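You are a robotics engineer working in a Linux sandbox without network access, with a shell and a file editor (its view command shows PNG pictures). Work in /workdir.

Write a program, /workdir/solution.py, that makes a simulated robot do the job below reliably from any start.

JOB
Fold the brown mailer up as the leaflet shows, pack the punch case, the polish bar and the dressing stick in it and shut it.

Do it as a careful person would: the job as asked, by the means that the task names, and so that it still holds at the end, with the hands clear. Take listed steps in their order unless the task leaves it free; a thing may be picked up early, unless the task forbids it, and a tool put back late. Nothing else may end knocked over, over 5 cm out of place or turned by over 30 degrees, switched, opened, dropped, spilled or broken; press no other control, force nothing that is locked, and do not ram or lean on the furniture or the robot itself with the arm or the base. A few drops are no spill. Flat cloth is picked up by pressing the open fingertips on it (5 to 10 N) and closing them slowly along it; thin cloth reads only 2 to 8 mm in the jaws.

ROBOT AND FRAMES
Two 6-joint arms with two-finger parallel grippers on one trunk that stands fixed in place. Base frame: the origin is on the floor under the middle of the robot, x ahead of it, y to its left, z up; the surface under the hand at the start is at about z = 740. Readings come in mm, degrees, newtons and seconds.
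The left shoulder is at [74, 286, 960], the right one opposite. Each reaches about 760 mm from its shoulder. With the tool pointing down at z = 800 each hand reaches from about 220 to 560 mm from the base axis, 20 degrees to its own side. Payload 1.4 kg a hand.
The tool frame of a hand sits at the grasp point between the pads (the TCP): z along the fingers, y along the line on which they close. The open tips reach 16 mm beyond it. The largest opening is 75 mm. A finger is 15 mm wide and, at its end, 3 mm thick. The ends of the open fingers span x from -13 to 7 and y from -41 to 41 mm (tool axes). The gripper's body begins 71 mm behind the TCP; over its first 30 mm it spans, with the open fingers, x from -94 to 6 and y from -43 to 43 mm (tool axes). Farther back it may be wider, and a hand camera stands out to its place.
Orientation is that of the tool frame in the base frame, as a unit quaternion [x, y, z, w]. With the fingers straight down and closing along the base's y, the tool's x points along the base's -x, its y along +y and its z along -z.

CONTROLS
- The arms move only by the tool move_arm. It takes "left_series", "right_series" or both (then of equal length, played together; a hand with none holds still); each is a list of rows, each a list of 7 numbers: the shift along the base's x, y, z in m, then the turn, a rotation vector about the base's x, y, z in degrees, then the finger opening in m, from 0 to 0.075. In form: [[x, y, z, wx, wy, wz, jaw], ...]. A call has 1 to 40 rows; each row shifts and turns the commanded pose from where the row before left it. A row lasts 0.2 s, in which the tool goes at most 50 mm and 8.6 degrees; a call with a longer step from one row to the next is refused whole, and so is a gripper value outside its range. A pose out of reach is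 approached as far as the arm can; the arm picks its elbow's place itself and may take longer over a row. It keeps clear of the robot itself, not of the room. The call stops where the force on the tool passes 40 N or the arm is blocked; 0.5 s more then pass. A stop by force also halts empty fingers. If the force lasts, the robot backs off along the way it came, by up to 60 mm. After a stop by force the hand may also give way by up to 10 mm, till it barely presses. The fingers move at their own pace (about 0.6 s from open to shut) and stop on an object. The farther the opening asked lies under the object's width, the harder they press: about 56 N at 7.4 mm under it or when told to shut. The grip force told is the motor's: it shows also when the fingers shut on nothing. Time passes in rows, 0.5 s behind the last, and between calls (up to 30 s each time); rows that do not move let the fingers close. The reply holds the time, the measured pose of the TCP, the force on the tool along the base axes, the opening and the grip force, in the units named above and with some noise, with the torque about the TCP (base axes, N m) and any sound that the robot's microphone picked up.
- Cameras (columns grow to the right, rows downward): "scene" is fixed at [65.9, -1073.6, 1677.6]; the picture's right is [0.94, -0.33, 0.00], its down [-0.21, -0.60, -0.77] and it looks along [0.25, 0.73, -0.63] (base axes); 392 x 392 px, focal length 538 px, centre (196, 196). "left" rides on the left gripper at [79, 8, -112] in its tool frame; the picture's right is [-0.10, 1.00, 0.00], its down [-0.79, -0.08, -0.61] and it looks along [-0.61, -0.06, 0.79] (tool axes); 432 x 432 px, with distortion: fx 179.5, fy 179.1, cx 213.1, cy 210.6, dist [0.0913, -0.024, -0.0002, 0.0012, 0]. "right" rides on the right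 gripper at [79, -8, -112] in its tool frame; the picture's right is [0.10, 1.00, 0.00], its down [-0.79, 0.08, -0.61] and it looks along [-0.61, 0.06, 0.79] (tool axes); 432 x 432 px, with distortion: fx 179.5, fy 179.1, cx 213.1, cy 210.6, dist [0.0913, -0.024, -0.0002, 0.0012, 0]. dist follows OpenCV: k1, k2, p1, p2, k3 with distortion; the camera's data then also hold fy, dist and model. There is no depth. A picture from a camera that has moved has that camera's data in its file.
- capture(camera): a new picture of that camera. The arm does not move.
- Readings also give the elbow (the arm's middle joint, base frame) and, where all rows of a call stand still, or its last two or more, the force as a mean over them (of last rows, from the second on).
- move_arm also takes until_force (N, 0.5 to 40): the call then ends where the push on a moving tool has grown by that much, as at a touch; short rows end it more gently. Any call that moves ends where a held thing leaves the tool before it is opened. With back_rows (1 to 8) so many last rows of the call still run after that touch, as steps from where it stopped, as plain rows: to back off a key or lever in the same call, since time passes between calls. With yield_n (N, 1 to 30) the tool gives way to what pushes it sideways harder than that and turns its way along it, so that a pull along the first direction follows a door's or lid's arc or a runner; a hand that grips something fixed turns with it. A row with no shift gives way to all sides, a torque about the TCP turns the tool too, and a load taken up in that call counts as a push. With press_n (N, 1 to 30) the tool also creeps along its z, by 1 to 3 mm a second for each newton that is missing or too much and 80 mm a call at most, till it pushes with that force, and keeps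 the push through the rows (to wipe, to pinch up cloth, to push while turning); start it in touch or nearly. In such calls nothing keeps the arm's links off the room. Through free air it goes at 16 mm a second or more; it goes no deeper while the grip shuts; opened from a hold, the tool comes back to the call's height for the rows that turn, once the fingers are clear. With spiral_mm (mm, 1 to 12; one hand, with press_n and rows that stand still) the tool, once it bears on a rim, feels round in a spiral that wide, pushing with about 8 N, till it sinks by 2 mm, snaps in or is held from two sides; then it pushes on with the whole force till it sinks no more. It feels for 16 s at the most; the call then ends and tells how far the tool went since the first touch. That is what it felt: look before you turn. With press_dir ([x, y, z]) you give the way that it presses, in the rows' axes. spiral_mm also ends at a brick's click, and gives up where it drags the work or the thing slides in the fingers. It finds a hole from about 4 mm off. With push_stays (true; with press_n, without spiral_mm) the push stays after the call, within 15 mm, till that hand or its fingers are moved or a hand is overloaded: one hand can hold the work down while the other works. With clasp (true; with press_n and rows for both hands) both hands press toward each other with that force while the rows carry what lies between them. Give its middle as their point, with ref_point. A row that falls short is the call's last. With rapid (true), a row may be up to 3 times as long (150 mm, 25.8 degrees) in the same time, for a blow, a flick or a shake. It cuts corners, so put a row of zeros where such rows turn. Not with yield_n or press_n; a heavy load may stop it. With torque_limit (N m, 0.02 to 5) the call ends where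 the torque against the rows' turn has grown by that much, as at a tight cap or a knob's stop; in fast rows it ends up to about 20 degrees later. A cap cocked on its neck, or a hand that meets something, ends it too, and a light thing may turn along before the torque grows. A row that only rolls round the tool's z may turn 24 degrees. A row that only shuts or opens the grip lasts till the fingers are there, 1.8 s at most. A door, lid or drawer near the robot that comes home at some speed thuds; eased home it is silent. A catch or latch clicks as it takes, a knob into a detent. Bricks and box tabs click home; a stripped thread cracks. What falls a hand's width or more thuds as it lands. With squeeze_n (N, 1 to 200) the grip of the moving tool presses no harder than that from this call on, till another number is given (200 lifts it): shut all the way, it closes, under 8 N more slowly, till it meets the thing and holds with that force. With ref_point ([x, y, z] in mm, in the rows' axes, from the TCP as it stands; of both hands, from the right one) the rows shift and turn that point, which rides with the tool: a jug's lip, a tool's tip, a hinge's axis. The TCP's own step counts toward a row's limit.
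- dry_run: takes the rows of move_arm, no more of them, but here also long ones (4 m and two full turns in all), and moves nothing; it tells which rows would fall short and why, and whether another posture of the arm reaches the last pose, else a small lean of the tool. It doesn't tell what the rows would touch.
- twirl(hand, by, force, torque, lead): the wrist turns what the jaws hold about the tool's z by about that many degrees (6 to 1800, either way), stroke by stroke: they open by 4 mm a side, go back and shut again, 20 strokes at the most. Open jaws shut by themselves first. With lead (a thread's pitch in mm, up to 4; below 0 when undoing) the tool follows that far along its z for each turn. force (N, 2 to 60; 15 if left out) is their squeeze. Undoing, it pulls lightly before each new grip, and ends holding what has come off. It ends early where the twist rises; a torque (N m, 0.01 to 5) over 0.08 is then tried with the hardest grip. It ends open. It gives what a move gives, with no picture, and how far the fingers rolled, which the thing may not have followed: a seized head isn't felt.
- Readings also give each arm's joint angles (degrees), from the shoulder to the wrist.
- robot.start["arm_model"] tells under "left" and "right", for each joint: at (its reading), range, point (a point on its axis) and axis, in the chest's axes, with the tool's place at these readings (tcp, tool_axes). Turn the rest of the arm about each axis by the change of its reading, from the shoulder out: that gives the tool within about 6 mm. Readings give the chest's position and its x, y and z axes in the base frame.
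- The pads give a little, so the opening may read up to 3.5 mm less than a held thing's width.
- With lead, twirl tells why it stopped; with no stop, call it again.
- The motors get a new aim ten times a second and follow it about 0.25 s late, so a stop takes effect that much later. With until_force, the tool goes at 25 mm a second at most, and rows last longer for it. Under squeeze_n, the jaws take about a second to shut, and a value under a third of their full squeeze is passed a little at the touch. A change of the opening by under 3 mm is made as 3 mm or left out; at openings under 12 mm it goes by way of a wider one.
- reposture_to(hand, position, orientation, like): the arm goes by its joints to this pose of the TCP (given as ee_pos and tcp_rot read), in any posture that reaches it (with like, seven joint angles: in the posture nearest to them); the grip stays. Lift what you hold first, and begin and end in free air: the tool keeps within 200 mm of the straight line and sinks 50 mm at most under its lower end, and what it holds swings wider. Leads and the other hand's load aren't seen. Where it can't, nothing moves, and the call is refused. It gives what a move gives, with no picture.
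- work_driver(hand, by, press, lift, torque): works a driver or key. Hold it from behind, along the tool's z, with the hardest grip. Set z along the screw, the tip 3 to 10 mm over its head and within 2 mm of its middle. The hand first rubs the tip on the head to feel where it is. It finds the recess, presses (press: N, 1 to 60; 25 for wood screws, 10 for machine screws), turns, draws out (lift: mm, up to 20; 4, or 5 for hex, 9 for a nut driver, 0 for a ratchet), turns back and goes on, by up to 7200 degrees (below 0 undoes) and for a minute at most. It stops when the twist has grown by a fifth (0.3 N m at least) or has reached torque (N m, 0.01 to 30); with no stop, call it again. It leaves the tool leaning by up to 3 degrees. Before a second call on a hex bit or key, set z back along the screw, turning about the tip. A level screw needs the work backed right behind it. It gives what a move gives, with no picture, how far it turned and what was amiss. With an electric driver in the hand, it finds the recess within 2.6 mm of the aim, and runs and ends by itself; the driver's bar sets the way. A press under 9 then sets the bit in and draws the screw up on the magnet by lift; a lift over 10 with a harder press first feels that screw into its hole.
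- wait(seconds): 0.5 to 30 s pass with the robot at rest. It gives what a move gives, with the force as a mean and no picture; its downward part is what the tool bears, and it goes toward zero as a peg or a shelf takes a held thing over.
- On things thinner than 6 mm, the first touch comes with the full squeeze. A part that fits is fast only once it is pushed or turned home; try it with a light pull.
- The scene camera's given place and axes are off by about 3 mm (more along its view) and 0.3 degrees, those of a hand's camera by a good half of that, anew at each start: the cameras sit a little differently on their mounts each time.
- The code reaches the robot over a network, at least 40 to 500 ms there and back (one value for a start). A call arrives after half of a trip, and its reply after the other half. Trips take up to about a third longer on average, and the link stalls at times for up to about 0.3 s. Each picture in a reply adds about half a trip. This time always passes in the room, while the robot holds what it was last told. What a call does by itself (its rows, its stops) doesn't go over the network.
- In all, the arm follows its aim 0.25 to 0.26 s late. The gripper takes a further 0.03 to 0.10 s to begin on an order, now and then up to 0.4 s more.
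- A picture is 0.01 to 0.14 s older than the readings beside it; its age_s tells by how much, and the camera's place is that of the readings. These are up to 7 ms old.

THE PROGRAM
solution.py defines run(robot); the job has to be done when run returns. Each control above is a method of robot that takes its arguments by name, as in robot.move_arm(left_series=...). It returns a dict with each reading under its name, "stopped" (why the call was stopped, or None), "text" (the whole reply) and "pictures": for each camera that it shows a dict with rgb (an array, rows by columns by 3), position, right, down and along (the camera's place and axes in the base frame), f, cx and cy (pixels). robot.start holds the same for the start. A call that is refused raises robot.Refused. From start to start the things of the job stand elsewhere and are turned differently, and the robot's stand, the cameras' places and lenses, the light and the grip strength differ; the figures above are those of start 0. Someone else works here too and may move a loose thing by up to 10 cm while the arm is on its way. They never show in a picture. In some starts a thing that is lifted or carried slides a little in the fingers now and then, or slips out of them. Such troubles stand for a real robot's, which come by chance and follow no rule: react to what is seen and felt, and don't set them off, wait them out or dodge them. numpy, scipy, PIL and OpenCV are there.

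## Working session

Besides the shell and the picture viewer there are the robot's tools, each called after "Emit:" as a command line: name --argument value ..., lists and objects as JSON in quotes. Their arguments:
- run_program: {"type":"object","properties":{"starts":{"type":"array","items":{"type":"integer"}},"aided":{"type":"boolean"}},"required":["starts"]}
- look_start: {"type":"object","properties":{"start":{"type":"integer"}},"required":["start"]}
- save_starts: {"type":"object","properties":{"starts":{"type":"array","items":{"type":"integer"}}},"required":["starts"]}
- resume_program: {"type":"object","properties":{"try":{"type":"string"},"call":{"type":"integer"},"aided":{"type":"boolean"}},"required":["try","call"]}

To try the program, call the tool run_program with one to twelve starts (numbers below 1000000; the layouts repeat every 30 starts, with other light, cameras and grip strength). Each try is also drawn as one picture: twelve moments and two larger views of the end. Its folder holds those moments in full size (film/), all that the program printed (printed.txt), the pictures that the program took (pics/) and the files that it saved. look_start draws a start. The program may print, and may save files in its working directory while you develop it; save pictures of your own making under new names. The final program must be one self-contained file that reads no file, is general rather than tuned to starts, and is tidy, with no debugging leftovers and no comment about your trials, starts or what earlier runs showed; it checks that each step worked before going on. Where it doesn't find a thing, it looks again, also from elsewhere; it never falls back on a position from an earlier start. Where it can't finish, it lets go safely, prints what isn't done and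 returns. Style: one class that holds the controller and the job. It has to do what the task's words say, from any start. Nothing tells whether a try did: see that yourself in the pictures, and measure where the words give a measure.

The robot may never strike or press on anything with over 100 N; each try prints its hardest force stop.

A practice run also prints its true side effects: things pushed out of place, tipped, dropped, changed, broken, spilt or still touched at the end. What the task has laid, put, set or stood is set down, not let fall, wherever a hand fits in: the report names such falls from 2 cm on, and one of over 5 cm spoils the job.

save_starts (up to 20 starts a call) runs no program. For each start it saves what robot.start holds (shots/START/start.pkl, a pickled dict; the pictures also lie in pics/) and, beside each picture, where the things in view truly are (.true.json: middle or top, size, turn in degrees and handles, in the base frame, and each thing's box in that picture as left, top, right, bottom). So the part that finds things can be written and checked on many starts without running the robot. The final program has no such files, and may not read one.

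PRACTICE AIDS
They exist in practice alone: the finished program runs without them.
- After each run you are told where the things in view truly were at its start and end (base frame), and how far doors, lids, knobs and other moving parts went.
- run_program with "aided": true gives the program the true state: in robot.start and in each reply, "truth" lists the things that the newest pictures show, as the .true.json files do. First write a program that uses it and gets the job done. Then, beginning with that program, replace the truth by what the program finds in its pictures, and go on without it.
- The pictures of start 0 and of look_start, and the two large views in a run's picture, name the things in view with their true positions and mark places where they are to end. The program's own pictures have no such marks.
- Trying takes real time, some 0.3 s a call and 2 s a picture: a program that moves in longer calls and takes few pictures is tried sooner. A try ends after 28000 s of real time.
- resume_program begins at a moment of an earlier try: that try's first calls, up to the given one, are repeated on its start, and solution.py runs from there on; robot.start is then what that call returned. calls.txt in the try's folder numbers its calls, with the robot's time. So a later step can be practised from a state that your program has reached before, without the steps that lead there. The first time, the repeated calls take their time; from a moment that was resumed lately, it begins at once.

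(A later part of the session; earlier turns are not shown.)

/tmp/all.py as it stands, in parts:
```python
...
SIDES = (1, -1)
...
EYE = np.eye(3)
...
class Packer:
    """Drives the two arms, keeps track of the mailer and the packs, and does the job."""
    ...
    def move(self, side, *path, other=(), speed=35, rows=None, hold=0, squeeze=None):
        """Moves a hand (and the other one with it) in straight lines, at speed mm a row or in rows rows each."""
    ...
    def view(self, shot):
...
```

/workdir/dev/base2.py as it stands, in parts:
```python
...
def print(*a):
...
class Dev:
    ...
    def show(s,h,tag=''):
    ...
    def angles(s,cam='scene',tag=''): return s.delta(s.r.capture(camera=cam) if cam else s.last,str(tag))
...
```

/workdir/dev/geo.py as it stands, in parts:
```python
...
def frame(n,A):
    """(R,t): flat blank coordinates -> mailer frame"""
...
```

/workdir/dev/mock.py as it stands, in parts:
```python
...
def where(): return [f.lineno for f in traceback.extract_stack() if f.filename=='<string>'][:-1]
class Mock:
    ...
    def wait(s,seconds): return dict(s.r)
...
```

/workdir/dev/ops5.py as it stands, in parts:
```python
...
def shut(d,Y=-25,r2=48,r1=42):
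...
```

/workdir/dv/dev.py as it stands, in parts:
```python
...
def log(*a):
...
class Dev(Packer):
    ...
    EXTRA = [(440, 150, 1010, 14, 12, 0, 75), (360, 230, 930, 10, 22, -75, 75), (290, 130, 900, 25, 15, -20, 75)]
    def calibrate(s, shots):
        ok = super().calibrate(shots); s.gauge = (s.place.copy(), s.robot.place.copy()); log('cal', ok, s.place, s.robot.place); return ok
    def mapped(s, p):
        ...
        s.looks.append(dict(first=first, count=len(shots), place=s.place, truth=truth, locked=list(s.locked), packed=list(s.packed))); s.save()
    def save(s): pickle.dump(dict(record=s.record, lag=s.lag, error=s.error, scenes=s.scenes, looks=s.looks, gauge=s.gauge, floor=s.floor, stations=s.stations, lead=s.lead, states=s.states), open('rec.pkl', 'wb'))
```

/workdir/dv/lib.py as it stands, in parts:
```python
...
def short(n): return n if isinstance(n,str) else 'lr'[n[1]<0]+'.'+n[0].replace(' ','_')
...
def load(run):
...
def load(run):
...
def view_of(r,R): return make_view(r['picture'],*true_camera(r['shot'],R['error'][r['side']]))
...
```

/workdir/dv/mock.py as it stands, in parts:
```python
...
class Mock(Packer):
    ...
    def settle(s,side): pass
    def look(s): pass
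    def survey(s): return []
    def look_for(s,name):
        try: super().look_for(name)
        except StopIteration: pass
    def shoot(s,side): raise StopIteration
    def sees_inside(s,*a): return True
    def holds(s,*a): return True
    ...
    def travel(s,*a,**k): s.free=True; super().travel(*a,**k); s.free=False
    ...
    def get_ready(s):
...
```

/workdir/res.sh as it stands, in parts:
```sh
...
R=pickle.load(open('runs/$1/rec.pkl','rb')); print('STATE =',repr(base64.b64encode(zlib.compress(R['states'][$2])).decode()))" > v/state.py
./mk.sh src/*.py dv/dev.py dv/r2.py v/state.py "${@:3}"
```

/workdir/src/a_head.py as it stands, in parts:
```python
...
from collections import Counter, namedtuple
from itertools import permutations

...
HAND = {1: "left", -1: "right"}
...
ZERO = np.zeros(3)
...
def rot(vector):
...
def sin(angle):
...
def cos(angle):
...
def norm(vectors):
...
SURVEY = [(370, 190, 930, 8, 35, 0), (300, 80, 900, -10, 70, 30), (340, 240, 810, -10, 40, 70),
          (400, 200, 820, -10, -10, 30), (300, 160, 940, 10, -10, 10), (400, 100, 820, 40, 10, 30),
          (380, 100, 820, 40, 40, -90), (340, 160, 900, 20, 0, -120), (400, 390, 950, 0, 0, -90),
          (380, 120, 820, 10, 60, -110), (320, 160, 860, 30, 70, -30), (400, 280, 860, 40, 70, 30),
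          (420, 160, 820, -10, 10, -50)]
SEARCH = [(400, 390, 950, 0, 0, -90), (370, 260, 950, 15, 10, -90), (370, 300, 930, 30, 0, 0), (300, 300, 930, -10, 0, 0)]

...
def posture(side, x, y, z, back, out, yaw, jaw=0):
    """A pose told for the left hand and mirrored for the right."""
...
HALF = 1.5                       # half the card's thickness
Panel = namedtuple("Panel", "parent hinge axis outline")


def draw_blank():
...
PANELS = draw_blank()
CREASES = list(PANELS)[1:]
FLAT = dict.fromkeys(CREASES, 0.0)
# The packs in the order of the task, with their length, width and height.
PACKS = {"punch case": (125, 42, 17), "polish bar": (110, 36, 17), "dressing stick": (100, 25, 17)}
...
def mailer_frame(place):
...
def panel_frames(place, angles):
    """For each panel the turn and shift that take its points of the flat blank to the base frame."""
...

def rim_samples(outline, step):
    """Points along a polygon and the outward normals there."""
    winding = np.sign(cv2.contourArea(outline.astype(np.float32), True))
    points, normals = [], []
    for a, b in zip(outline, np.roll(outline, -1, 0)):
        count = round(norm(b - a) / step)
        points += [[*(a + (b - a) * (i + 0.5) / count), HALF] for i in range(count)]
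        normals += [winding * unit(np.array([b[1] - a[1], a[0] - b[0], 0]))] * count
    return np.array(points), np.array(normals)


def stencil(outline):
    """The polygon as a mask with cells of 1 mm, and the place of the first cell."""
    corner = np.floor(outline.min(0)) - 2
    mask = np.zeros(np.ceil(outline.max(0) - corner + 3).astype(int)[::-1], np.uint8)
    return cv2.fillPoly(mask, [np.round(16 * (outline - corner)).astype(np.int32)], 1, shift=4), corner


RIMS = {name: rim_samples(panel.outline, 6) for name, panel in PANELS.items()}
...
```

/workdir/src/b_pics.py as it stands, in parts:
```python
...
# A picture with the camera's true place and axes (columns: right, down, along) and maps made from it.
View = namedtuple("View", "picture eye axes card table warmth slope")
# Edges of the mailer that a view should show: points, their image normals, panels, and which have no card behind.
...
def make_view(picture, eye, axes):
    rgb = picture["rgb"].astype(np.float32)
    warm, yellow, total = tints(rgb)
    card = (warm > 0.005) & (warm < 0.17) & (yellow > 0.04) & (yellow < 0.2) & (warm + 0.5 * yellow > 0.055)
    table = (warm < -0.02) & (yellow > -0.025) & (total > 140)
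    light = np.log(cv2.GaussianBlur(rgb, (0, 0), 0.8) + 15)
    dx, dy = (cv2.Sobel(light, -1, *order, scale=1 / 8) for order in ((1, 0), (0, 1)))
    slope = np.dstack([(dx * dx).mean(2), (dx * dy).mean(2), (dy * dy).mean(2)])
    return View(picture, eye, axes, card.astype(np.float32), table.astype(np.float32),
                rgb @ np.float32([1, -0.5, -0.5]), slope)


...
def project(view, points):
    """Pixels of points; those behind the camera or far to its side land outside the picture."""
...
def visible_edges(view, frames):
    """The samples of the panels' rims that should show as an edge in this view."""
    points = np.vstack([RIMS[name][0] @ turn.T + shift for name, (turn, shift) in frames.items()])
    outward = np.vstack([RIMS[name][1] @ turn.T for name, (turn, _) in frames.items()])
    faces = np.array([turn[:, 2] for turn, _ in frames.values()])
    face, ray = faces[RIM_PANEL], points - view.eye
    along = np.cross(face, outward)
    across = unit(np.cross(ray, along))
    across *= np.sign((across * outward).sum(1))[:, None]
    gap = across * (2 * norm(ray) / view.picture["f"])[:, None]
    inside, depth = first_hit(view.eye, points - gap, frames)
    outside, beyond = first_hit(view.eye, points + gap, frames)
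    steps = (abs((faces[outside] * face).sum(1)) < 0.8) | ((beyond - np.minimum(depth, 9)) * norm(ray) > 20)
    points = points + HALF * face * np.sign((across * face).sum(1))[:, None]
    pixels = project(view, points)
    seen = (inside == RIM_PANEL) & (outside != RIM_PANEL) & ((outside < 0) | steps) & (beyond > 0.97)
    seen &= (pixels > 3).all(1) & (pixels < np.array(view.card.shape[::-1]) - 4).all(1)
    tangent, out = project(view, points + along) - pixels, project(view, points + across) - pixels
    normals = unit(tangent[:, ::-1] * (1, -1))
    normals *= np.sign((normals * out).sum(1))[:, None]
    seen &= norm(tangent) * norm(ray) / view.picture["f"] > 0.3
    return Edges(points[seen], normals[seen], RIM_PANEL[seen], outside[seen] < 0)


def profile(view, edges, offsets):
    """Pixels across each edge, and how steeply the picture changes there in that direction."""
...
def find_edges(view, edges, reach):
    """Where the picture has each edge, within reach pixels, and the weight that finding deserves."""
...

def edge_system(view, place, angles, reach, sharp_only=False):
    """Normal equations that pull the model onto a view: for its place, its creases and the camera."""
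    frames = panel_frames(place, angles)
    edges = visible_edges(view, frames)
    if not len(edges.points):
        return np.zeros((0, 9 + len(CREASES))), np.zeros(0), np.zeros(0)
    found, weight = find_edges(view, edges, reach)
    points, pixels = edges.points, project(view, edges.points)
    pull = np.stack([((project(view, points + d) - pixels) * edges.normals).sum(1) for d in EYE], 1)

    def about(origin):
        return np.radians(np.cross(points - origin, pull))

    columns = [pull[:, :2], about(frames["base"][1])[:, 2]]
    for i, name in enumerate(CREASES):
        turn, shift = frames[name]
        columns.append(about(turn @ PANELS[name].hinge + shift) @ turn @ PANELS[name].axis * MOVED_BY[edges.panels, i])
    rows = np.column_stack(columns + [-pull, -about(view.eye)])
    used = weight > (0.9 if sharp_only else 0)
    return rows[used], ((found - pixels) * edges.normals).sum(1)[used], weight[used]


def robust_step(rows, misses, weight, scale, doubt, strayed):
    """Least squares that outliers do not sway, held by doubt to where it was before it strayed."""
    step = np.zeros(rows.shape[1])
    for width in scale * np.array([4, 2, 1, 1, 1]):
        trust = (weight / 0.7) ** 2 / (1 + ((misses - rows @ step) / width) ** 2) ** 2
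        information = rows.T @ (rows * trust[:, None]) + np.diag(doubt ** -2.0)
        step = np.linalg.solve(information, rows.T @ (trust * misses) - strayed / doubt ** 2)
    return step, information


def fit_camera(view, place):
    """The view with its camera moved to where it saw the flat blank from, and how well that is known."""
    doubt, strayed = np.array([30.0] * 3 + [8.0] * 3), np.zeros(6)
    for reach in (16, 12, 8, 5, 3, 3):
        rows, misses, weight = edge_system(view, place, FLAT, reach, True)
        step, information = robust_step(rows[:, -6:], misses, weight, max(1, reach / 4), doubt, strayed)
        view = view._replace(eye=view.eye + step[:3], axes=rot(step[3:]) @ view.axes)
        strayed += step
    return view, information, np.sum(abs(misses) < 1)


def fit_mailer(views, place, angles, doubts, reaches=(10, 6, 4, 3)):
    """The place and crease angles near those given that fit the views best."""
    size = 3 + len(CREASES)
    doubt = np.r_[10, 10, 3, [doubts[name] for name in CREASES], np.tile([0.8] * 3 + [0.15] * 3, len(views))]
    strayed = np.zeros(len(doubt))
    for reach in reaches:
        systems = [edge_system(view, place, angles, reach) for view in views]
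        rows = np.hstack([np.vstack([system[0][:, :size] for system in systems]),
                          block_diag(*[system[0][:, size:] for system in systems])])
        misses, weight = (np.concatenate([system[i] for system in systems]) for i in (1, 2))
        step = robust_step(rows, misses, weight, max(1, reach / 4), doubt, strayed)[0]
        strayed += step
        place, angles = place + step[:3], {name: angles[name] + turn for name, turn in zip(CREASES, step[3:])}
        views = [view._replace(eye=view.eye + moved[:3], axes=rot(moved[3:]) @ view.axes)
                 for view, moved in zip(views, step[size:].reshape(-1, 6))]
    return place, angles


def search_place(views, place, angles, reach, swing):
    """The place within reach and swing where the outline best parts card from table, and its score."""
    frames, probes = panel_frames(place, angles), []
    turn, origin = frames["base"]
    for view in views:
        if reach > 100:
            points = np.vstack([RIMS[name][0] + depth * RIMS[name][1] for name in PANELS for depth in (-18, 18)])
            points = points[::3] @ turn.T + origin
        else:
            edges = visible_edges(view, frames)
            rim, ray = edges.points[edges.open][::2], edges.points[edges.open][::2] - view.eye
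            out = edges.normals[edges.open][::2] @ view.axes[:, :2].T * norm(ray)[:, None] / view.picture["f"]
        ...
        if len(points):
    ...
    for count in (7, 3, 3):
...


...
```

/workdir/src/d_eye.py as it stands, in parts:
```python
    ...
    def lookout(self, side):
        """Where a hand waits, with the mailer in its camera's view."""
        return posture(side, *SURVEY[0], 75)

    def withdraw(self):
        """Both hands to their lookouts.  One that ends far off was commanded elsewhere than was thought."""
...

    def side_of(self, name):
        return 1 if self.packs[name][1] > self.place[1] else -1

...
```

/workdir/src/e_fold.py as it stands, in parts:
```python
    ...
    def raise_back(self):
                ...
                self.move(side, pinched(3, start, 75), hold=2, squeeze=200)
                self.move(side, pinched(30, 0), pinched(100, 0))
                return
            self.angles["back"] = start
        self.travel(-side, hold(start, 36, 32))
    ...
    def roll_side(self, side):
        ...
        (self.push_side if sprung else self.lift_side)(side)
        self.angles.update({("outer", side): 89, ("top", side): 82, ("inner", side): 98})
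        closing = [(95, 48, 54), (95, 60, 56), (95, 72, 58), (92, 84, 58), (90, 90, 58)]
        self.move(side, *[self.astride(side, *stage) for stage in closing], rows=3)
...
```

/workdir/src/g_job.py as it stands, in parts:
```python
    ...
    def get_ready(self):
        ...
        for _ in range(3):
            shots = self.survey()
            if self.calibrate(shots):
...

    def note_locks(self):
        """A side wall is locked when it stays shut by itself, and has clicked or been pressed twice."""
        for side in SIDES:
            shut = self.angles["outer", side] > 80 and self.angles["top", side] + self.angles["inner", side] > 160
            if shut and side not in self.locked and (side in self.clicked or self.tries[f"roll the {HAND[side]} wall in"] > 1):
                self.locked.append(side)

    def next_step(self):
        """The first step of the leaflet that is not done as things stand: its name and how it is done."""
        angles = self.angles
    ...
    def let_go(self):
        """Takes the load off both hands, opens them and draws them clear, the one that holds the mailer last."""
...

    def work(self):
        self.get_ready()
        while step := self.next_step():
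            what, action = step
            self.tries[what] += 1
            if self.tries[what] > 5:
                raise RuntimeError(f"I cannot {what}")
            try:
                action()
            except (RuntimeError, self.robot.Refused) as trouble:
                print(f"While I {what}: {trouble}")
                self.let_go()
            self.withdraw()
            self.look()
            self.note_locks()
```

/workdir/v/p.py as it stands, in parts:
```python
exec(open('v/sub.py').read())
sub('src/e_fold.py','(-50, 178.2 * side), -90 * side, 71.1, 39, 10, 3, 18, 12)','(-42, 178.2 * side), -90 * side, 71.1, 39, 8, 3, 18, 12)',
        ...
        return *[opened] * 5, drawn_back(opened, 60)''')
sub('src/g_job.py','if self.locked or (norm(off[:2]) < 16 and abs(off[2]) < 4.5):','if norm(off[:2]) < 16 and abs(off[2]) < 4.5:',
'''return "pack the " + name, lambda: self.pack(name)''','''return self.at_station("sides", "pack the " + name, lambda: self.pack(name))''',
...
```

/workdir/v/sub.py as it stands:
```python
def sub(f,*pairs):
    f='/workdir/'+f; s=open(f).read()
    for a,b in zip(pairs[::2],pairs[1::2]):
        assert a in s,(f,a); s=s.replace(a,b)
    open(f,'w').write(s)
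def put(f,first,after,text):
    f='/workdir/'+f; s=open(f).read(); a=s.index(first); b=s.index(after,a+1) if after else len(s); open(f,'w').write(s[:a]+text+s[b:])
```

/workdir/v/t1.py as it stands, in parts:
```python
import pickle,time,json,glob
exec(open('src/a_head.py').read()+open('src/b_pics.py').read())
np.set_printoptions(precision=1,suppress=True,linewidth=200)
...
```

View /workdir/v/show.png

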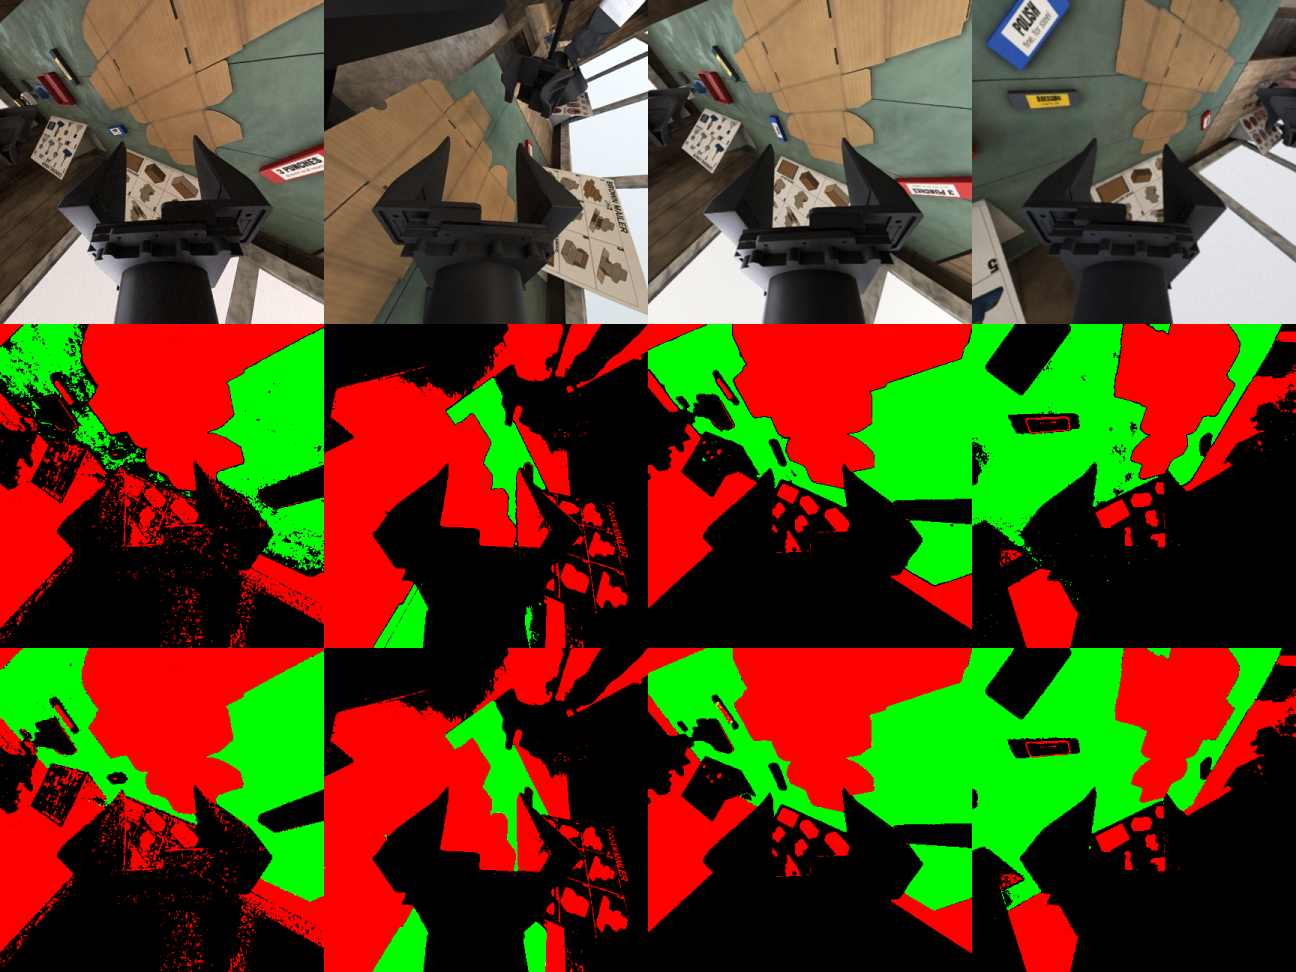

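```bash
cd /workdir && python3 - <<'E'
exec(open('v/sub.py').read())
f='src/b_pics.py'
sub(f,'''"picture eye axes card table warmth slope")''','''"picture eye axes card table evidence warmth slope")''',
'''    table = (warm < -0.02) & (yellow > -0.025) & (total > 140)
''','''    table = (warm < 0.005) & (yellow - warm > 0.04) & (yellow > -0.025) & (yellow < 0.11) & (total > 100)
    evidence = cv2.pyrDown(np.float32(card) - (table | ~card & (total > 250)))
''',
'''card.astype(np.float32), table.astype(np.float32),
''','''np.float32(card), np.float32(table), evidence,
''')
put(f,'def edge_system(','def robust_step(','''def edge_system(view, frames, nudged, reach, sharp_only=False):
    """Equations that pull the model onto a view: one column for each nudged state, six for the camera."""
    edges = visible_edges(view, frames)
    if not len(edges.points):
        return np.zeros((0, len(nudged) + 6)), np.zeros(0), np.zeros(0)
    found, weight = find_edges(view, edges, reach)
    points, pixels = edges.points, project(view, edges.points)
    pull = np.stack([((project(view, points + d) - pixels) * edges.normals).sum(1) for d in EYE], 1)
    local = np.einsum("nji,nj->ni", frames.turns[edges.panels], points - frames.shifts[edges.panels])
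    columns = [((placed(other, edges.panels, local) - points) * pull).sum(1) for other in nudged]
    rows = np.column_stack(columns + [-pull, -np.radians(np.cross(points - view.eye, pull))])
    used = weight > (0.9 if sharp_only else 0)
    return rows[used], ((found - pixels) * edges.normals).sum(1)[used], weight[used]


''')
E
grep -n "frames" src/*.py dv/*.py | cut -c1-170
```

```text
src/a_head.py:256:def panel_frames(place, angles):
src/a_head.py:258:    frames = {"base": mailer_frame(place)}
src/a_head.py:261:        turn, shift = frames[panel.parent]
src/a_head.py:263:        frames[name] = turn @ fold, turn @ (panel.hinge - fold @ panel.hinge) + shift
src/a_head.py:264:    return frames
src/a_head.py:296:def first_hit(eye, points, frames):
src/a_head.py:299:    for i, (name, (turn, shift)) in enumerate(frames.items()):
src/b_pics.py:52:def visible_edges(view, frames):
src/b_pics.py:54:    points = np.vstack([RIMS[name][0] @ turn.T + shift for name, (turn, shift) in frames.items()])
src/b_pics.py:55:    outward = np.vstack([RIMS[name][1] @ turn.T for name, (turn, _) in frames.items()])
src/b_pics.py:56:    faces = np.array([turn[:, 2] for turn, _ in frames.values()])
src/b_pics.py:62:    inside, depth = first_hit(view.eye, points - gap, frames)
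src/b_pics.py:63:    outside, beyond = first_hit(view.eye, points + gap, frames)
src/b_pics.py:110:def edge_system(view, frames, nudged, reach, sharp_only=False):
src/b_pics.py:112:    edges = visible_edges(view, frames)
src/b_pics.py:118:    local = np.einsum("nji,nj->ni", frames.turns[edges.panels], points - frames.shifts[edges.panels])
src/b_pics.py:166:    frames, probes = panel_frames(place, angles), []
src/b_pics.py:167:    turn, origin = frames["base"]
src/b_pics.py:173:            edges = visible_edges(view, frames)
src/b_pics.py:178:            sign = np.where(first_hit(view.eye, points, frames)[0] >= 0, 1.0, -1.0)
src/e_fold.py:15:        turn, shift = panel_frames(ZERO, {**self.angles, **angles})[name]
dv/lib.py:32:def pdist(P,name,frames):
dv/lib.py:33:    R,t=frames[name]; L=(P-t)@R; a=PANELS[name].outline
dv/mock.py:37:        N=max(map(len,steps.values())); F=panel_frames(s.place,s.angles)
```

```bash
cd /workdir && python3 - <<'E'
exec(open('v/sub.py').read())
f='src/a_head.py'
put(f,'def panel_frames(','def rim_samples(','''def panel_frames(place, angles):
    """For each panel the turn and shift that take its points of the flat blank to the base frame.

    With its back wall only a little bent, the blank rests on its heavier end, the lid.
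    """
    def hinged(name, parent, angle):
        fold, hinge = rot(PANELS[name].axis * angle), PANELS[name].hinge
        return parent[0] @ fold, parent[0] @ (hinge - fold @ hinge) + parent[1]

    frames = {"base": hinged("back", mailer_frame(place), -angles["back"] * (0 < angles["back"] < 35))}
    for name in CREASES:
        frames[name] = hinged(name, frames[PANELS[name].parent], angles[name])
    return Frames(*map(np.array, zip(*frames.values())))


def placed(frames, panels, points):
    """Where points of the flat blank are, each on the panel of that number."""
    return np.einsum("nij,nj->ni", frames.turns[panels], points) + frames.shifts[panels]


def lineage(name):
    """The creases that move a panel."""
    return [] if name == "base" else [name] + lineage(PANELS[name].parent)


''')
sub(f,'''Panel = namedtuple("Panel", "parent hinge axis outline")
''','''Panel = namedtuple("Panel", "parent hinge axis outline")
Frames = namedtuple("Frames", "turns shifts")
''','''CREASES = list(PANELS)[1:]
''','''NUMBER = {name: number for number, name in enumerate(PANELS)}
CREASES = list(PANELS)[1:]
''')
put(f,'def stencil(',None,'''def draw_stencil():
    """The flat blank in cells of 1 mm, by y and x from -STENCIL_MIDDLE on, each with its panel's number."""
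    stencil = np.full((2 * STENCIL_MIDDLE + 1,) * 2, 255, np.uint8)
    for name, panel in PANELS.items():
        cv2.fillPoly(stencil, [np.int32(np.round(16 * (panel.outline + STENCIL_MIDDLE)))], NUMBER[name], shift=4)
    return stencil


STENCIL_MIDDLE = 320
STENCIL = draw_stencil()
RIM, RIM_OUT = map(np.vstack, zip(*[rim_samples(panel.outline, 6) for panel in PANELS.values()]))
RIM_PANEL = np.repeat(range(len(PANELS)), [len(rim_samples(panel.outline, 6)[0]) for panel in PANELS.values()])
CORNERS = np.insert(np.vstack([panel.outline for panel in PANELS.values()]), 2, HALF, axis=1)
CORNER_PANEL = np.repeat(range(len(PANELS)), [len(panel.outline) for panel in PANELS.values()])


def first_hit(eye, points, frames):
    """The panel (-1: none) that the ray from eye through each point meets first, and how far along."""
    start, ray = (eye - frames.shifts[:, None]) @ frames.turns, (points - eye) @ frames.turns
    along = (HALF - start[..., 2]) / (ray[..., 2] + 1e-9)
    x, y = (np.clip(start[..., i] + along * ray[..., i] + STENCIL_MIDDLE + 0.5, 0, 2 * STENCIL_MIDDLE).astype(int)
            for i in (0, 1))
    along[(STENCIL[y, x] != np.arange(len(PANELS))[:, None]) | (along < 0)] = np.inf
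    return np.where(along.min(0) < np.inf, along.argmin(0), -1), along.min(0)

''')
f='src/b_pics.py'
put(f,'def visible_edges(','    along = np.cross(face','''def visible_edges(view, frames, chosen=slice(None)):
    """Those of the chosen samples of the panels' rims that should show as an edge in this view."""
    panels, faces = RIM_PANEL[chosen], frames.turns[..., 2]
    points = placed(frames, panels, RIM[chosen])
    outward = placed(frames, panels, RIM[chosen] + RIM_OUT[chosen]) - points
    face, ray = faces[panels], points - view.eye
''')
sub(f,'(inside == RIM_PANEL) & (outside != RIM_PANEL)','(inside == panels) & (outside != panels)','RIM_PANEL[seen], outside','panels[seen], outside')
sub(f,'''        rows, misses, weight = edge_system(view, place, FLAT, reach, True)
        step, information = robust_step(rows[:, -6:], misses''','''        rows, misses, weight = edge_system(view, panel_frames(place, FLAT), [], reach, True)
        step, information = robust_step(rows, misses''',
'''        systems = [edge_system(view, place, angles, reach) for view in views]
''','''        nudged = [panel_frames(place + nudge, angles) for nudge in EYE]
        nudged += [panel_frames(place, {**angles, name: angles[name] + 1}) for name in CREASES]
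        systems = [edge_system(view, panel_frames(place, angles), nudged, reach) for view in views]
''',
'''    turn, origin = frames["base"]
''','''    turn, origin = mailer_frame(place)
''',
'''            points = np.vstack([RIMS[name][0] + depth * RIMS[name][1] for name in PANELS for depth in (-18, 18)])
            points = points[::3] @ turn.T + origin
''','''            points = np.vstack([placed(frames, RIM_PANEL, RIM + depth * RIM_OUT)[::3] for depth in (-18, 18)])
''')
sub('src/e_fold.py','''        turn, shift = panel_frames(ZERO, {**self.angles, **angles})[name]
''','''        turn, shift = (part[NUMBER[name]] for part in panel_frames(ZERO, {**self.angles, **angles}))
''')
sub('dv/lib.py','R,t=frames[name];','R,t=frames.turns[NUMBER[name]],frames.shifts[NUMBER[name]];')
E
cat > v/trk.py <<'E'
exec(open('/workdir/dv/lib.py').read())
def parts(views, place, angles, chosen=slice(None)):
    frames = panel_frames(place, angles); corners = placed(frames, CORNER_PANEL, CORNERS); a=b=n=0
    for view in views:
        cover, pixels = np.zeros_like(view.evidence), np.int32(np.clip(8 * project(view, corners), -9e4, 9e4))
        for outline in np.split(pixels, np.flatnonzero(np.diff(CORNER_PANEL)) + 1):
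            cv2.fillPoly(cover, [outline], 1, shift=4)
        a += np.vdot(cover, view.evidence)
        edges = visible_edges(view, frames, chosen)
        if len(edges.points):
            sl=profile(view, edges, np.arange(-2, 2.1))[1].max(1)
            b += np.minimum(sl/0.04,1).sum(); n+=len(sl)
    return a,b,n
if __name__=='__main__':
    import matplotlib; matplotlib.use('Agg'); import matplotlib.pyplot as plt
E
python3 -c "import matplotlib" 2>&1; cat > v/t1.py <<'E'
__name__='x'; exec(open('/workdir/v/trk.py').read())
R=load('089_start4')
on=[];off=[]
for i in (3,7,10,12,17,19,20):
    L=R['looks'][i]; recs=R['record'][L['first']:L['first']+8]; views=[view_of(r,R) for r in recs]; ang=recs[-1]['truth'][1]
    fr=panel_frames(L['place'],ang)
    for v in views:
        e=visible_edges(v,fr); on.append(np.c_[profile(v,e,np.arange(-1.5,1.6))[1].max(1),e.open])
        for d in ((12,9,2),(-10,14,-3)):
            e=visible_edges(v,panel_frames(L['place']+d,ang)); off.append(np.c_[profile(v,e,np.arange(-1.5,1.6))[1].max(1),e.open])
on=np.vstack(on);off=np.vstack(off); bins=[0,.005,.01,.015,.02,.03,.04,.06,.09,9]
np.set_printoptions(precision=2)
for o in (0,1):
    h1=np.histogram(on[on[:,1]==o,0],bins)[0];h0=np.histogram(off[off[:,1]==o,0],bins)[0]; print(o,h1.sum(),h1/h1.sum(),h0/h0.sum(),np.log(h1/h1.sum()/(h0/h0.sum())))
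t=time.time()
for _ in range(10): parts(views[:4],L['place'],ang)
print((time.time()-t)/10); t=time.time()
for _ in range(10): parts(views[:4],L['place'],ang,RIM_PANEL==5)
print((time.time()-t)/10); t=time.time(); p,a=fit_mailer(views[:4],L['place'],ang,dict.fromkeys(CREASES,5)); print(time.time()-t,p-L['place'],len(RIM))
E
python3 v/t1.py
```

```text
Traceback (most recent call last):
  File "<string>", line 1, in <module>
    import matplotlib
ModuleNotFoundError: No module named 'matplotlib'
0 9165 [0.   0.   0.01 0.01 0.04 0.06 0.11 0.14 0.62] [0.01 0.05 0.07 0.07 0.14 0.13 0.16 0.12 0.25] [-4.02 -2.99 -2.28 -1.79 -1.14 -0.8  -0.41  0.18  0.91]
1 11691 [0.   0.01 0.02 0.02 0.02 0.01 0.07 0.25 0.59] [0.02 0.11 0.11 0.08 0.12 0.09 0.12 0.13 0.23] [-3.34 -2.04 -1.63 -1.56 -1.82 -1.78 -0.54  0.63  0.95]
0.013220667839050293
0.004575204849243164
0.14946365356445312 [ 0.76 -0.39  0.01] 1040
```

```bash
cd /workdir && python3 - <<'E'
exec(open('v/sub.py').read())
f='src/b_pics.py'
sub(f,'''def search_place(''','''def agreement(views, place, angles, chosen=slice(None)):
    """How well the mailer explains the views: it should cover card alone, and its chosen rims should show."""
    frames, score = panel_frames(place, angles), 0.0
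    corners = placed(frames, CORNER_PANEL, CORNERS)
    for view in views:
        cover, pixels = np.zeros_like(view.evidence), np.int32(np.clip(8 * project(view, corners), -9e4, 9e4))
        for outline in np.split(pixels, np.flatnonzero(np.diff(CORNER_PANEL)) + 1):
            cv2.fillPoly(cover, [outline], 1, shift=4)
        score += 0.1 * np.vdot(cover, view.evidence)
        edges = visible_edges(view, frames, chosen)
        if len(edges.points):
            score += np.clip(profile(view, edges, np.arange(-2, 3))[1].max(1) / 0.04 - 1.25, -1, 1).sum()
    return score


def scan_creases(views, place, angles, names):
    """Swings these creases in turn to where they agree best with the views, if those tell."""
    for name in names:
        moved = np.isin(RIM_PANEL, [NUMBER[panel] for panel in PANELS if name in lineage(panel)])
        trials = np.r_[angles[name], -16 * (name[0] in ("front ear", "back ear", "wing")):112:4]
        scores = [agreement(views, place, {**angles, name: angle}, moved) for angle in trials]
        angles = {**angles, name: trials[np.argmax(scores - 0.2 * np.minimum(abs(trials - trials[0]), 30))]}
    return angles


def track_mailer(views, place, angles, unsure, fixed, reach):
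    """The mailer's place and crease angles, found from a guess, and how well they agree with the views."""
    place = search_place(views, place, angles, reach, 0.4 * reach)[0]
    angles = scan_creases(views, place, angles, unsure)
    doubts = {name: 0.3 if name in fixed else 6 if name in unsure else 2 for name in CREASES}
    place, angles = fit_mailer(views, place, angles, doubts)
    return agreement(views, place, angles), place, angles


def search_place(''')
E
cat > v/ev.py <<'E'
# ev.py cols runs... : offline test of the tracker
exec(open('/workdir/dv/lib.py').read())
cols=[int(c) for c in sys.argv[1].split(',')]; mode=sys.argv[2]
def fixed_of(L): return [n for n in CREASES if n[1] in L['locked'] and n[0]!='wing']
def quality(views,place,angles):
    S=[edge_system(v,panel_frames(place,angles),[],3) for v in views]; n=sum(len(visible_edges(v,panel_frames(place,angles)).points) for v in views)
    return sum(np.sum(abs(s[1])<1.5) for s in S)/n
def track(views,seen,exp,fixed):
    unsure=[n for n in CREASES if n not in fixed and (abs(seen[1][n]-exp[1][n])>1 or (n in('front','back') and seen[1][n]>5))]
    starts=[exp[1]]+([seen[1]] if any(abs(seen[1][n]-exp[1][n])>20 for n in CREASES) else [])
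    return max((track_mailer(views,exp[0],a,unsure,fixed,40) for a in starts),key=lambda f:f[0])
for run in sys.argv[3:]:
    R=load(run); prev=None; E=[]
    for i,L in enumerate(R['looks']):
        recs=R['record'][L['first']:L['first']+L['count']]; truth=(L['place'],recs[-1]['truth'][1]); views=[view_of(recs[c],R) for c in cols]
        exp=recs[0]['belief']
        if prev is not None and (mode=='ok' or any(abs(prev[0][1][n]-exp[1][n])>8 for n in CREASES)):
            seen=prev[0]; T,V=(truth,views) if mode=='ok' else prev
            t=time.time(); sc,p,a=track(V,seen,exp,fixed_of(L)); t=time.time()-t
            bad=' '.join(f'{short(n)}={a[n]:.0f}({T[1][n]:.0f})' for n in CREASES if abs(a[n]-T[1][n])>(2.5 if n in('front','back') else 5))
            E.append(p-T[0]); q=quality(V,p,a)
            if bad or abs((p-T[0])*[1,1,2]).max()>1.5 or q<0.6: print(run[4:],i,p-T[0],f'q{q:.2f} {t:.1f}s',bad)
        prev=(truth,views)
    if E: print('  ',run,len(E),'rms',np.sqrt((np.array(E)**2).mean(0)).round(2).tolist())
E
export OMP_NUM_THREADS=1 OPENBLAS_NUM_THREADS=1; (python3 v/ev.py 0,1,2,3,4,5,6,7 ok 089_start4 089_start1 089_start13 089_start23 > v/o1.txt 2>&1 & python3 v/ev.py 0,1,4,5 ok 089_start4 089_start1 089_start13 089_start23 > v/o2.txt 2>&1; wait); cut -c1-200 v/o1.txt; echo; cut -c1-200 v/o2.txt
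```

```text
start4 6 [-0.5 -0.4 -0. ] q0.76 3.0s front=83(77)
start4 12 [ 0.2 -0.3  0. ] q0.76 7.3s r.back_ear=80(90) r.top=66(84) r.inner=110(96)
start4 13 [0.2 0.4 0. ] q0.73 7.8s l.front_ear=82(90) l.back_ear=81(90) l.top=68(91) l.inner=108(89)
start4 15 [-0.1 -0.2 -0. ] q0.60 2.4s 
   089_start4 20 rms [0.23, 0.22, 0.02]
   089_start1 14 rms [0.19, 0.35, 0.02]
   089_start13 13 rms [0.2, 0.14, 0.04]
start23 12 [ 0.2  0.  -0. ] q0.79 8.0s r.top=4(11) r.inner=22(15)
start23 19 [ 0.2 -0.  -0. ] q0.80 6.4s r.top=2(12) r.inner=26(16)
   089_start23 19 rms [0.21, 0.11, 0.01]

start4 10 [-0.6 -0.1 -0. ] q0.81 3.5s r.front_ear=84(90)
start4 12 [-0.2 -0.8  0. ] q0.71 4.1s r.front_ear=83(90) r.back_ear=79(90) r.top=55(84) r.inner=44(96)
start4 13 [-0.2  1.3  0. ] q0.72 2.9s l.front_ear=82(90) l.back_ear=81(90) l.top=56(91) l.inner=99(89)
start4 20 [-0.8  0.1 -0. ] q0.81 2.2s lid=84(91)
   089_start4 20 rms [0.44, 0.4, 0.07]
   089_start1 14 rms [0.32, 0.45, 0.03]
start13 10 [-0.5 -0.3 -0.1] q0.78 1.2s front=84(81)
   089_start13 13 rms [0.35, 0.31, 0.08]
start23 6 [-1.5 -0.9  0. ] q0.75 0.8s 
start23 12 [-0.7  0.  -0.1] q0.79 4.1s r.top=0(11) r.inner=25(15)
   089_start23 19 rms [0.62, 0.28, 0.04]
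```

```bash
cd /workdir && python3 - <<'E'
exec(open('v/sub.py').read())
sub('v/ev.py','''        exp=recs[0]['belief']
''','''        exp=recs[0]['belief']
        for s in SIDES:
            if exp[1]['outer',s]>85 and prev and prev[0][1]['outer',s]<80: exp[1].update({('front ear',s):90,('back ear',s):90,'front':88,'back':88,('top',s):86,('inner',s):94})
''',"fixed_of(L)); t=","fixed_of(L) if mode=='ok' else fixed_of(R['looks'][i-1])); t=")
E
export OMP_NUM_THREADS=1 OPENBLAS_NUM_THREADS=1; RS="089_start4 089_start1 089_start13 089_start23"; run(){ echo "== $1 $2"; python3 v/ev.py $1 $2 $RS 2>&1 | cut -c1-200; }; ( (run 0,1,2,3 ok; run 0,1,4,5,6,7 ok; run 0,1,4,5,6,7 fail) > v/o1.txt & (run 0,1,6,7 ok; run 0,1,2,3,4,5 ok;  run 0,1,2,3,4,5 fail) > v/o2.txt; wait); cat v/o1.txt v/o2.txt
```

```text
== 0,1,2,3 ok
start4 6 [-0.2 -0.7 -0.1] q0.80 1.1s front=86(77)
start4 8 [-0.2 -0.2  0. ] q0.87 1.5s front=82(78)
start4 12 [ 0.3 -0.6  0.1] q0.83 4.8s r.back_ear=99(90) r.top=72(84) r.inner=105(96)
start4 13 [ 1.  -0.9  0. ] q0.79 3.6s l.front_ear=83(90) l.back_ear=83(90) l.top=74(91) l.inner=103(89)
start4 20 [ 0.8 -0.1  0. ] q0.78 1.7s lid=83(91)
   089_start4 20 rms [0.66, 0.46, 0.05]
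   089_start1 14 rms [0.22, 0.46, 0.06]
   089_start13 13 rms [0.42, 0.36, 0.06]
start23 11 [0.1 0.3 0.1] q0.84 1.6s front=78(82)
start23 14 [ 0.2  0.4 -0. ] q0.85 4.1s r.top=3(11) r.inner=23(15)
start23 16 [0.1 0.5 0.1] q0.85 1.5s front=79(82)
start23 17 [ 0.   0.4 -0. ] q0.87 4.0s r.top=-4(12) r.inner=30(16)
start23 19 [ 0.3  0.4 -0. ] q0.85 3.4s r.top=-2(12) r.inner=29(16)
   089_start23 19 rms [0.39, 0.38, 0.04]
== 0,1,4,5,6,7 ok
start4 6 [-0.7 -0.4 -0. ] q0.72 2.1s front=85(77)
start4 12 [ 0.2 -0.2  0. ] q0.73 7.6s r.front_ear=83(90) r.back_ear=80(90) r.top=64(84) r.inner=111(96)
start4 13 [-0.2  0.5  0.1] q0.67 7.7s l.front_ear=82(90) l.back_ear=81(90) l.top=75(91) l.inner=56(89)
start4 14 [-0.5 -0.1 -0. ] q0.60 2.0s 
start4 15 [-0.6 -0.1 -0.1] q0.54 2.0s 
start4 16 [-0.5 -0.  -0. ] q0.58 2.0s 
start4 17 [-0.5  0.1 -0. ] q0.58 3.6s 
start4 18 [-0.4 -0.  -0.1] q0.57 2.5s 
   089_start4 20 rms [0.37, 0.23, 0.04]
   089_start1 14 rms [0.24, 0.37, 0.03]
   089_start13 13 rms [0.21, 0.12, 0.05]
start23 12 [ 0.2 -0.1 -0.1] q0.77 3.9s r.top=5(11) r.inner=21(15)
   089_start23 19 rms [0.27, 0.22, 0.03]
== 0,1,4,5,6,7 fail
start4 17 [-0.5 -0.  -0.1] q0.58 3.2s 
start4 18 [-0.5 -0.1 -0. ] q0.58 3.9s 
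start4 19 [-0.3 -0.1 -0.1] q0.57 3.2s 
   089_start4 12 rms [0.34, 0.19, 0.04]
   089_start1 2 rms [0.22, 0.53, 0.0]
   089_start13 2 rms [0.11, 0.24, 0.01]
start23 17 [ 0.3 -0.2 -0. ] q0.78 5.8s r.top=3(11) r.inner=24(15)
start23 19 [ 0.2 -0.1 -0. ] q0.78 5.8s r.top=3(12) r.inner=25(16)
   089_start23 10 rms [0.28, 0.25, 0.03]
== 0,1,6,7 ok
start4 12 [ 0.7 -0.2  0. ] q0.76 3.9s r.front_ear=83(90) r.back_ear=105(90) r.top=64(84) r.inner=111(96)
start4 13 [ 0.5 -0.1 -0. ] q0.72 4.4s l.front_ear=82(90) l.back_ear=82(90) l.top=70(91) l.inner=106(89)
start4 14 [-0.2 -0.7 -0. ] q0.56 1.4s 
start4 15 [-0.5 -0.7 -0.1] q0.50 1.4s 
start4 16 [-0.4 -0.4 -0. ] q0.53 1.4s 
start4 17 [-0.2 -0.1 -0. ] q0.55 3.2s 
start4 18 [-0.2 -0.2 -0. ] q0.51 3.2s 
start4 19 [-0.3 -0.3  0. ] q0.57 3.1s 
   089_start4 20 rms [0.49, 0.3, 0.03]
   089_start1 14 rms [0.19, 0.37, 0.04]
start13 10 [ 0.4  0.5 -0. ] q0.74 0.9s front=92(81)
   089_start13 13 rms [0.33, 0.23, 0.06]
start23 11 [ 0.9 -0.1  0. ] q0.77 1.8s front=79(82)
start23 12 [ 0.8  0.  -0.1] q0.78 4.3s r.top=6(11) r.inner=21(15)
   089_start23 19 rms [0.69, 0.14, 0.07]
== 0,1,2,3,4,5 ok
start4 12 [-0.2 -0.4  0. ] q0.78 6.6s r.back_ear=99(90) r.top=72(84) r.inner=105(96)
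start4 13 [0.1 0.1 0. ] q0.70 4.1s l.front_ear=82(90) l.back_ear=82(90) l.top=73(91) l.inner=50(89)
start4 20 [ 0.1  0.  -0. ] q0.80 2.5s lid=85(91)
   089_start4 20 rms [0.32, 0.15, 0.04]
   089_start1 14 rms [0.2, 0.42, 0.04]
start13 10 [-0.4 -0.2 -0.1] q0.83 1.1s front=84(81)
   089_start13 13 rms [0.27, 0.21, 0.06]
start23 12 [-0.4  0.1 -0. ] q0.82 4.1s r.top=-1(11) r.inner=26(15)
start23 17 [-0.3  0.1 -0. ] q0.83 5.6s r.top=-4(12) r.inner=30(16)
   089_start23 19 rms [0.33, 0.13, 0.02]
== 0,1,2,3,4,5 fail
   089_start4 12 rms [0.4, 0.18, 0.03]
   089_start1 2 rms [0.05, 0.49, 0.06]
   089_start13 2 rms [0.11, 0.06, 0.06]
start23 14 [-0.3  0.1 -0. ] q0.82 4.4s r.top=-1(11) r.inner=26(15)
start23 17 [-0.4  0.1 -0. ] q0.82 3.8s r.top=-4(11) r.inner=30(15)
start23 19 [-0.3  0.1 -0. ] q0.82 3.9s r.top=-4(12) r.inner=30(16)
   089_start23 10 rms [0.33, 0.13, 0.02]
```

```bash
cd /workdir && python3 - <<'E'
exec(open('v/sub.py').read())
f='src/b_pics.py'
put(f,'def track_mailer(','def search_place(','''def track_mailer(views, place, angles, unsure, fixed):
    """How well the mailer agrees with the views, its place and its crease angles, all found from a guess."""
    starts = place, search_place(views[:2], place, angles, 120, 40)[0]
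    place = max((search_place(views, start, angles, 40, 16) for start in starts), key=lambda found: found[1])[0]
    angles = scan_creases(views, place, angles, unsure)
    doubts = {name: 0.3 if name in fixed else 6 if name in unsure else 2 for name in CREASES}
    place, angles = fit_mailer(views, place, angles, doubts)
    return agreement(views, place, angles), place, angles


def outline_found(views, place, angles):
    """The share of the mailer's outline that the views show where it should be."""
    found = []
    for view in views:
        edges = visible_edges(view, panel_frames(place, angles))
        if len(edges.points):
            pixels, weight = find_edges(view, edges, 4)
            found += list(((norm(pixels - project(view, edges.points)) < 1.5) & (weight > 0))[edges.open])
    return sum(found) / (len(found) + 20)


''')
sub('src/a_head.py','''SEARCH = [''','''# Poses from which they keep track of the mailer; at the last they wait.
LOOKOUTS = [(360, 230, 930, 10, 22, -75), (290, 130, 900, 25, 15, -20), SURVEY[0]]
SEARCH = [''','''# The packs in the order''','''LOCKED = {"outer": 90.0, "top": 87.0, "inner": 93.0, "front ear": 90.0, "back ear": 90.0}
# The packs in the order''')
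f='src/d_eye.py'
put(f,'    def survey(','    def calibrate(','''    def shots_from(self, postures):
        shots = []
        for spec in postures:
            self.travel(1, posture(1, *spec, 75), other=[posture(-1, *spec, 75)], hold=2)
            shots += [self.shoot(side) for side in SIDES]
        if postures[-1] != LOOKOUTS[-1]:
            self.withdraw()
        return shots

''')
sub(f,'posture(side, *SURVEY[0], 75)','posture(side, *LOOKOUTS[-1], 75)')
put(f,'    def look(','    def side_of(','''    def look(self, before, troubled=False):
        """Finds out what has come of a step: the angles it was to give, those before it, or others."""
        fixed = [(part, side) for part in LOCKED for side in self.locked]
        changed = [name for name in CREASES if self.angles[name] != before[name]]
        guesses = [self.angles] + [before] * any(abs(self.angles[name] - before[name]) > 20 for name in changed)
        changed += [wall for wall in ("front", "back") if before[wall] > 5]
        views = []
        for postures in (LOOKOUTS, SEARCH):
            views = [self.view(shot) for shot in self.shots_from(postures)][::-1] + views
            unsure = [name for name in CREASES if name not in fixed and (troubled or name in changed)]
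            _, place, angles = max((track_mailer(views, self.place, guess, unsure, fixed) for guess in guesses),
                                   key=lambda found: found[0])
            if outline_found(views, place, angles) > 0.5:
                self.place, self.angles = place, angles
                return
            troubled = True
        raise RuntimeError("the mailer is not to be seen")

''')
f='src/g_job.py'
sub(f,'shots = self.survey()','shots = self.shots_from(SURVEY)')
put(f,'    def note_locks(','    def next_step(','''    def note_locks(self):
        """A side wall is locked when it stays up by itself, and has clicked or been pressed twice."""
        for side in SIDES:
            pressed = side in self.clicked or self.tries[f"roll the {HAND[side]} wall in"] > 1
            if pressed and side not in self.locked and self.angles["outer", side] > 80:
                self.locked.append(side)
                self.angles.update({(part, side): angle for part, angle in LOCKED.items()})

''')
put(f,'    def work(',None,'''    def work(self):
        """Does step after step, each time the first that the pictures show as not done."""
        self.get_ready()
        while step := self.next_step():
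            (what, action), before, troubled = step, dict(self.angles), False
            self.tries[what] += 1
            if self.tries[what] > 5:
                raise RuntimeError(f"I cannot {what}")
            try:
                action()
            except (RuntimeError, self.robot.Refused) as trouble:
                print(f"Trouble as I {what}: {trouble}")
                troubled = True
                self.let_go()
            self.withdraw()
            self.look(before, troubled)
            self.note_locks()

    def undone(self):
        jobs = ["fold the mailer up"] * (len(self.locked) < 2)
        jobs += [f"pack the {name}" for name in PACKS if name not in self.packed]
        return ", ".join(jobs + ["shut the mailer"])

    def run(self):
        try:
            self.work()
            print("The mailer is folded up, packed and shut.")
        except (RuntimeError, self.robot.Refused) as trouble:
            print(f"I stop because {trouble}. Not done: {self.undone()}.")
            with suppress(RuntimeError, self.robot.Refused):
                self.let_go()
                self.withdraw()


def run(robot):
    Packer(robot).run()
''')
sub('src/a_head.py','from itertools import','from contextlib import suppress\nfrom itertools import')
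f='src/e_fold.py'
sub(f,'''        self.angles.update({("outer", side): 89, ("top", side): 82, ("inner", side): 98})
''','''        self.angles.update({(part, side): angle for part, angle in LOCKED.items()}, front=87, back=87)
''','''                self.move(side, pinched(30, 0), pinched(100, 0))
''','''                self.move(side, pinched(30, 0), pinched(100, 0))
                self.angles["back"] += 6
''')
f='dv/dev.py'
put(f,'    def look(s):','    def save(','''    def look(s, before, troubled=False):
        first = len(s.record); was = s.place; t = time.process_time()
        try: super().look(before, troubled)
        finally:
            r = s.robot; aided = r.place is not None; truth = s.mapped(r.place) if aided and s.gauge else s.place
            if aided: off = ' '.join(f'{short(n)}={v:.0f}({r.angles[n]:.0f})' for n, v in s.angles.items() if abs(v - r.angles[n]) > (2.5 if n in ('front', 'back') else 5) and n[1] not in s.locked)
            else: off = ' '.join(f'{short(n)}={v:.0f}' for n, v in s.angles.items() if abs(v - before[n]) > 2.5)
            log('   look', s.place, 'off truth', s.place - truth, 'at', s.place.round().astype(int), off, f'again{len(s.record) - first}' * (len(s.record) - first > 6))
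            s.looks.append(dict(first=first, count=len(s.record) - first, place=s.place, truth=truth, locked=list(s.locked), packed=list(s.packed), before=before, angles=dict(s.angles), cpu=time.process_time() - t)); s.save()
''')
sub(f,"s.gauge = (s.place.copy(), s.robot.place.copy()); log","s.gauge = s.robot.place is not None and (s.place.copy(), s.robot.place.copy()); log")
sub('dv/mock.py','def look(s): pass','def look(s,*a): s.shots_from(LOOKOUTS)','    def survey(s): return []\n','','def shoot(s,side): raise StopIteration','''def shoot(s,side):
        if traceback.extract_stack()[-2].name=='look_for': raise StopIteration''')
E
python3 dv/mock.py 23 -1 2>&1 | tail -22 | cut -c1-200; cat > v/t2.py <<'E'
exec(open('/workdir/dv/lib.py').read())
rng=np.random.default_rng(0)
for run in sys.argv[1:]:
    R=load(run); out=[]
    for i,L in enumerate(R['looks']):
        if i%2: continue
        recs=R['record'][L['first']:L['first']+8]; ang=recs[-1]['truth'][1]; views=[view_of(recs[c],R) for c in (0,1,6,7,4,5)]
        a=rng.uniform(0,360); d=np.r_[100*cos(a),100*sin(a),rng.uniform(-20,20)]; t=time.time()
        _,p,an=track_mailer(views,L['place']+d,ang,[],[]); t=time.time()-t
        pw,aw=fit_mailer(views,L['place']+d*0.4,ang,dict.fromkeys(CREASES,2))
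        out.append(f"{norm((p-L['place'])*[1,1,2]):.0f}/{outline_found(views,p,an):.2f}/{outline_found(views,pw,aw):.2f}")
    print(run,f'{t:.1f}s',*out)
E
export OMP_NUM_THREADS=1; python3 v/t2.py 089_start4 089_start13 & python3 v/t2.py 089_start1 089_start23; wait
```

```text
crease_front:1015 r joint=5
raise_front:1045 hands=3
raise_front:1046 hands=3
raise_back:1085 l joint=5
raise_back:1086 l joint=5
fold_ears:1097/fold_ear:1116 l rack/l.wing=4 r rack/r.wing=4
roll_side:1202/crease_side:1232 r rack/r.back_ear=0 l rack/l.back_ear=0
lift_side:1182/set_wall:1136 l rack/lid=4 l rack/l.wing=4
roll_side:1214/press_tabs:1247 r rack/r.top=5 l rack/l.top=5
roll_side:1214/press_tabs:1249 r rack/r.outer=2 r rack/r.top=0 r rack/r.inner=1 r rack/r.front_ear=4 l rack/l.outer=2 l rack/l.top=0 l rack/l.inner=1 l rack/l.front_ear=4
roll_side:1214/press_tabs:1252 r rack/r.front_ear=5 r rack/r.outer=3 r rack/r.top=1 r rack/r.inner=2 l rack/l.front_ear=5 l rack/l.outer=3 l rack/l.top=1 l rack/l.inner=2
roll_side:1217 r rack/r.outer=6 r rack/r.top=4 r rack/r.inner=5 l rack/l.outer=6 l rack/l.top=4 l rack/l.inner=5
crease_side:1231/pinch:954 l arm/l.wing=5
fold_wing:1289 l rack/l.wing=2 r rack/r.wing=2
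shut_lid:1344 r rack/tuck=0
{'slide the punch case': 1, 'slide the polish bar': 3, 'slide the dressing stick': 1, 'take the blank to where I crease the front wall': 1, 'crease the front wall': 1, 'raise the front wall': 1, 'take
089_start1 3.2s 0/0.89/0.89 0/0.89/0.89 0/0.89/0.89 1/0.89/0.89 0/0.87/0.87 0/0.87/0.29 0/0.87/0.29 0/0.87/0.86
089_start23 2.3s 0/0.92/0.92 0/0.92/0.92 0/0.91/0.78 0/0.86/0.80 1/0.73/0.63 0/0.76/0.27 0/0.71/0.72 0/0.71/0.72 0/0.75/0.71 0/0.73/0.16
089_start4 1.2s 0/0.89/0.89 1/0.91/0.91 0/0.87/0.87 1/0.83/0.78 0/0.73/0.35 0/0.73/0.54 0/0.71/0.23 0/0.65/0.65 0/0.68/0.69 0/0.67/0.67 1/0.89/0.90
089_start13 3.4s 0/0.88/0.88 0/0.89/0.89 0/0.89/0.86 0/0.90/0.90 0/0.84/0.85 0/0.84/0.57 0/0.86/0.83
```

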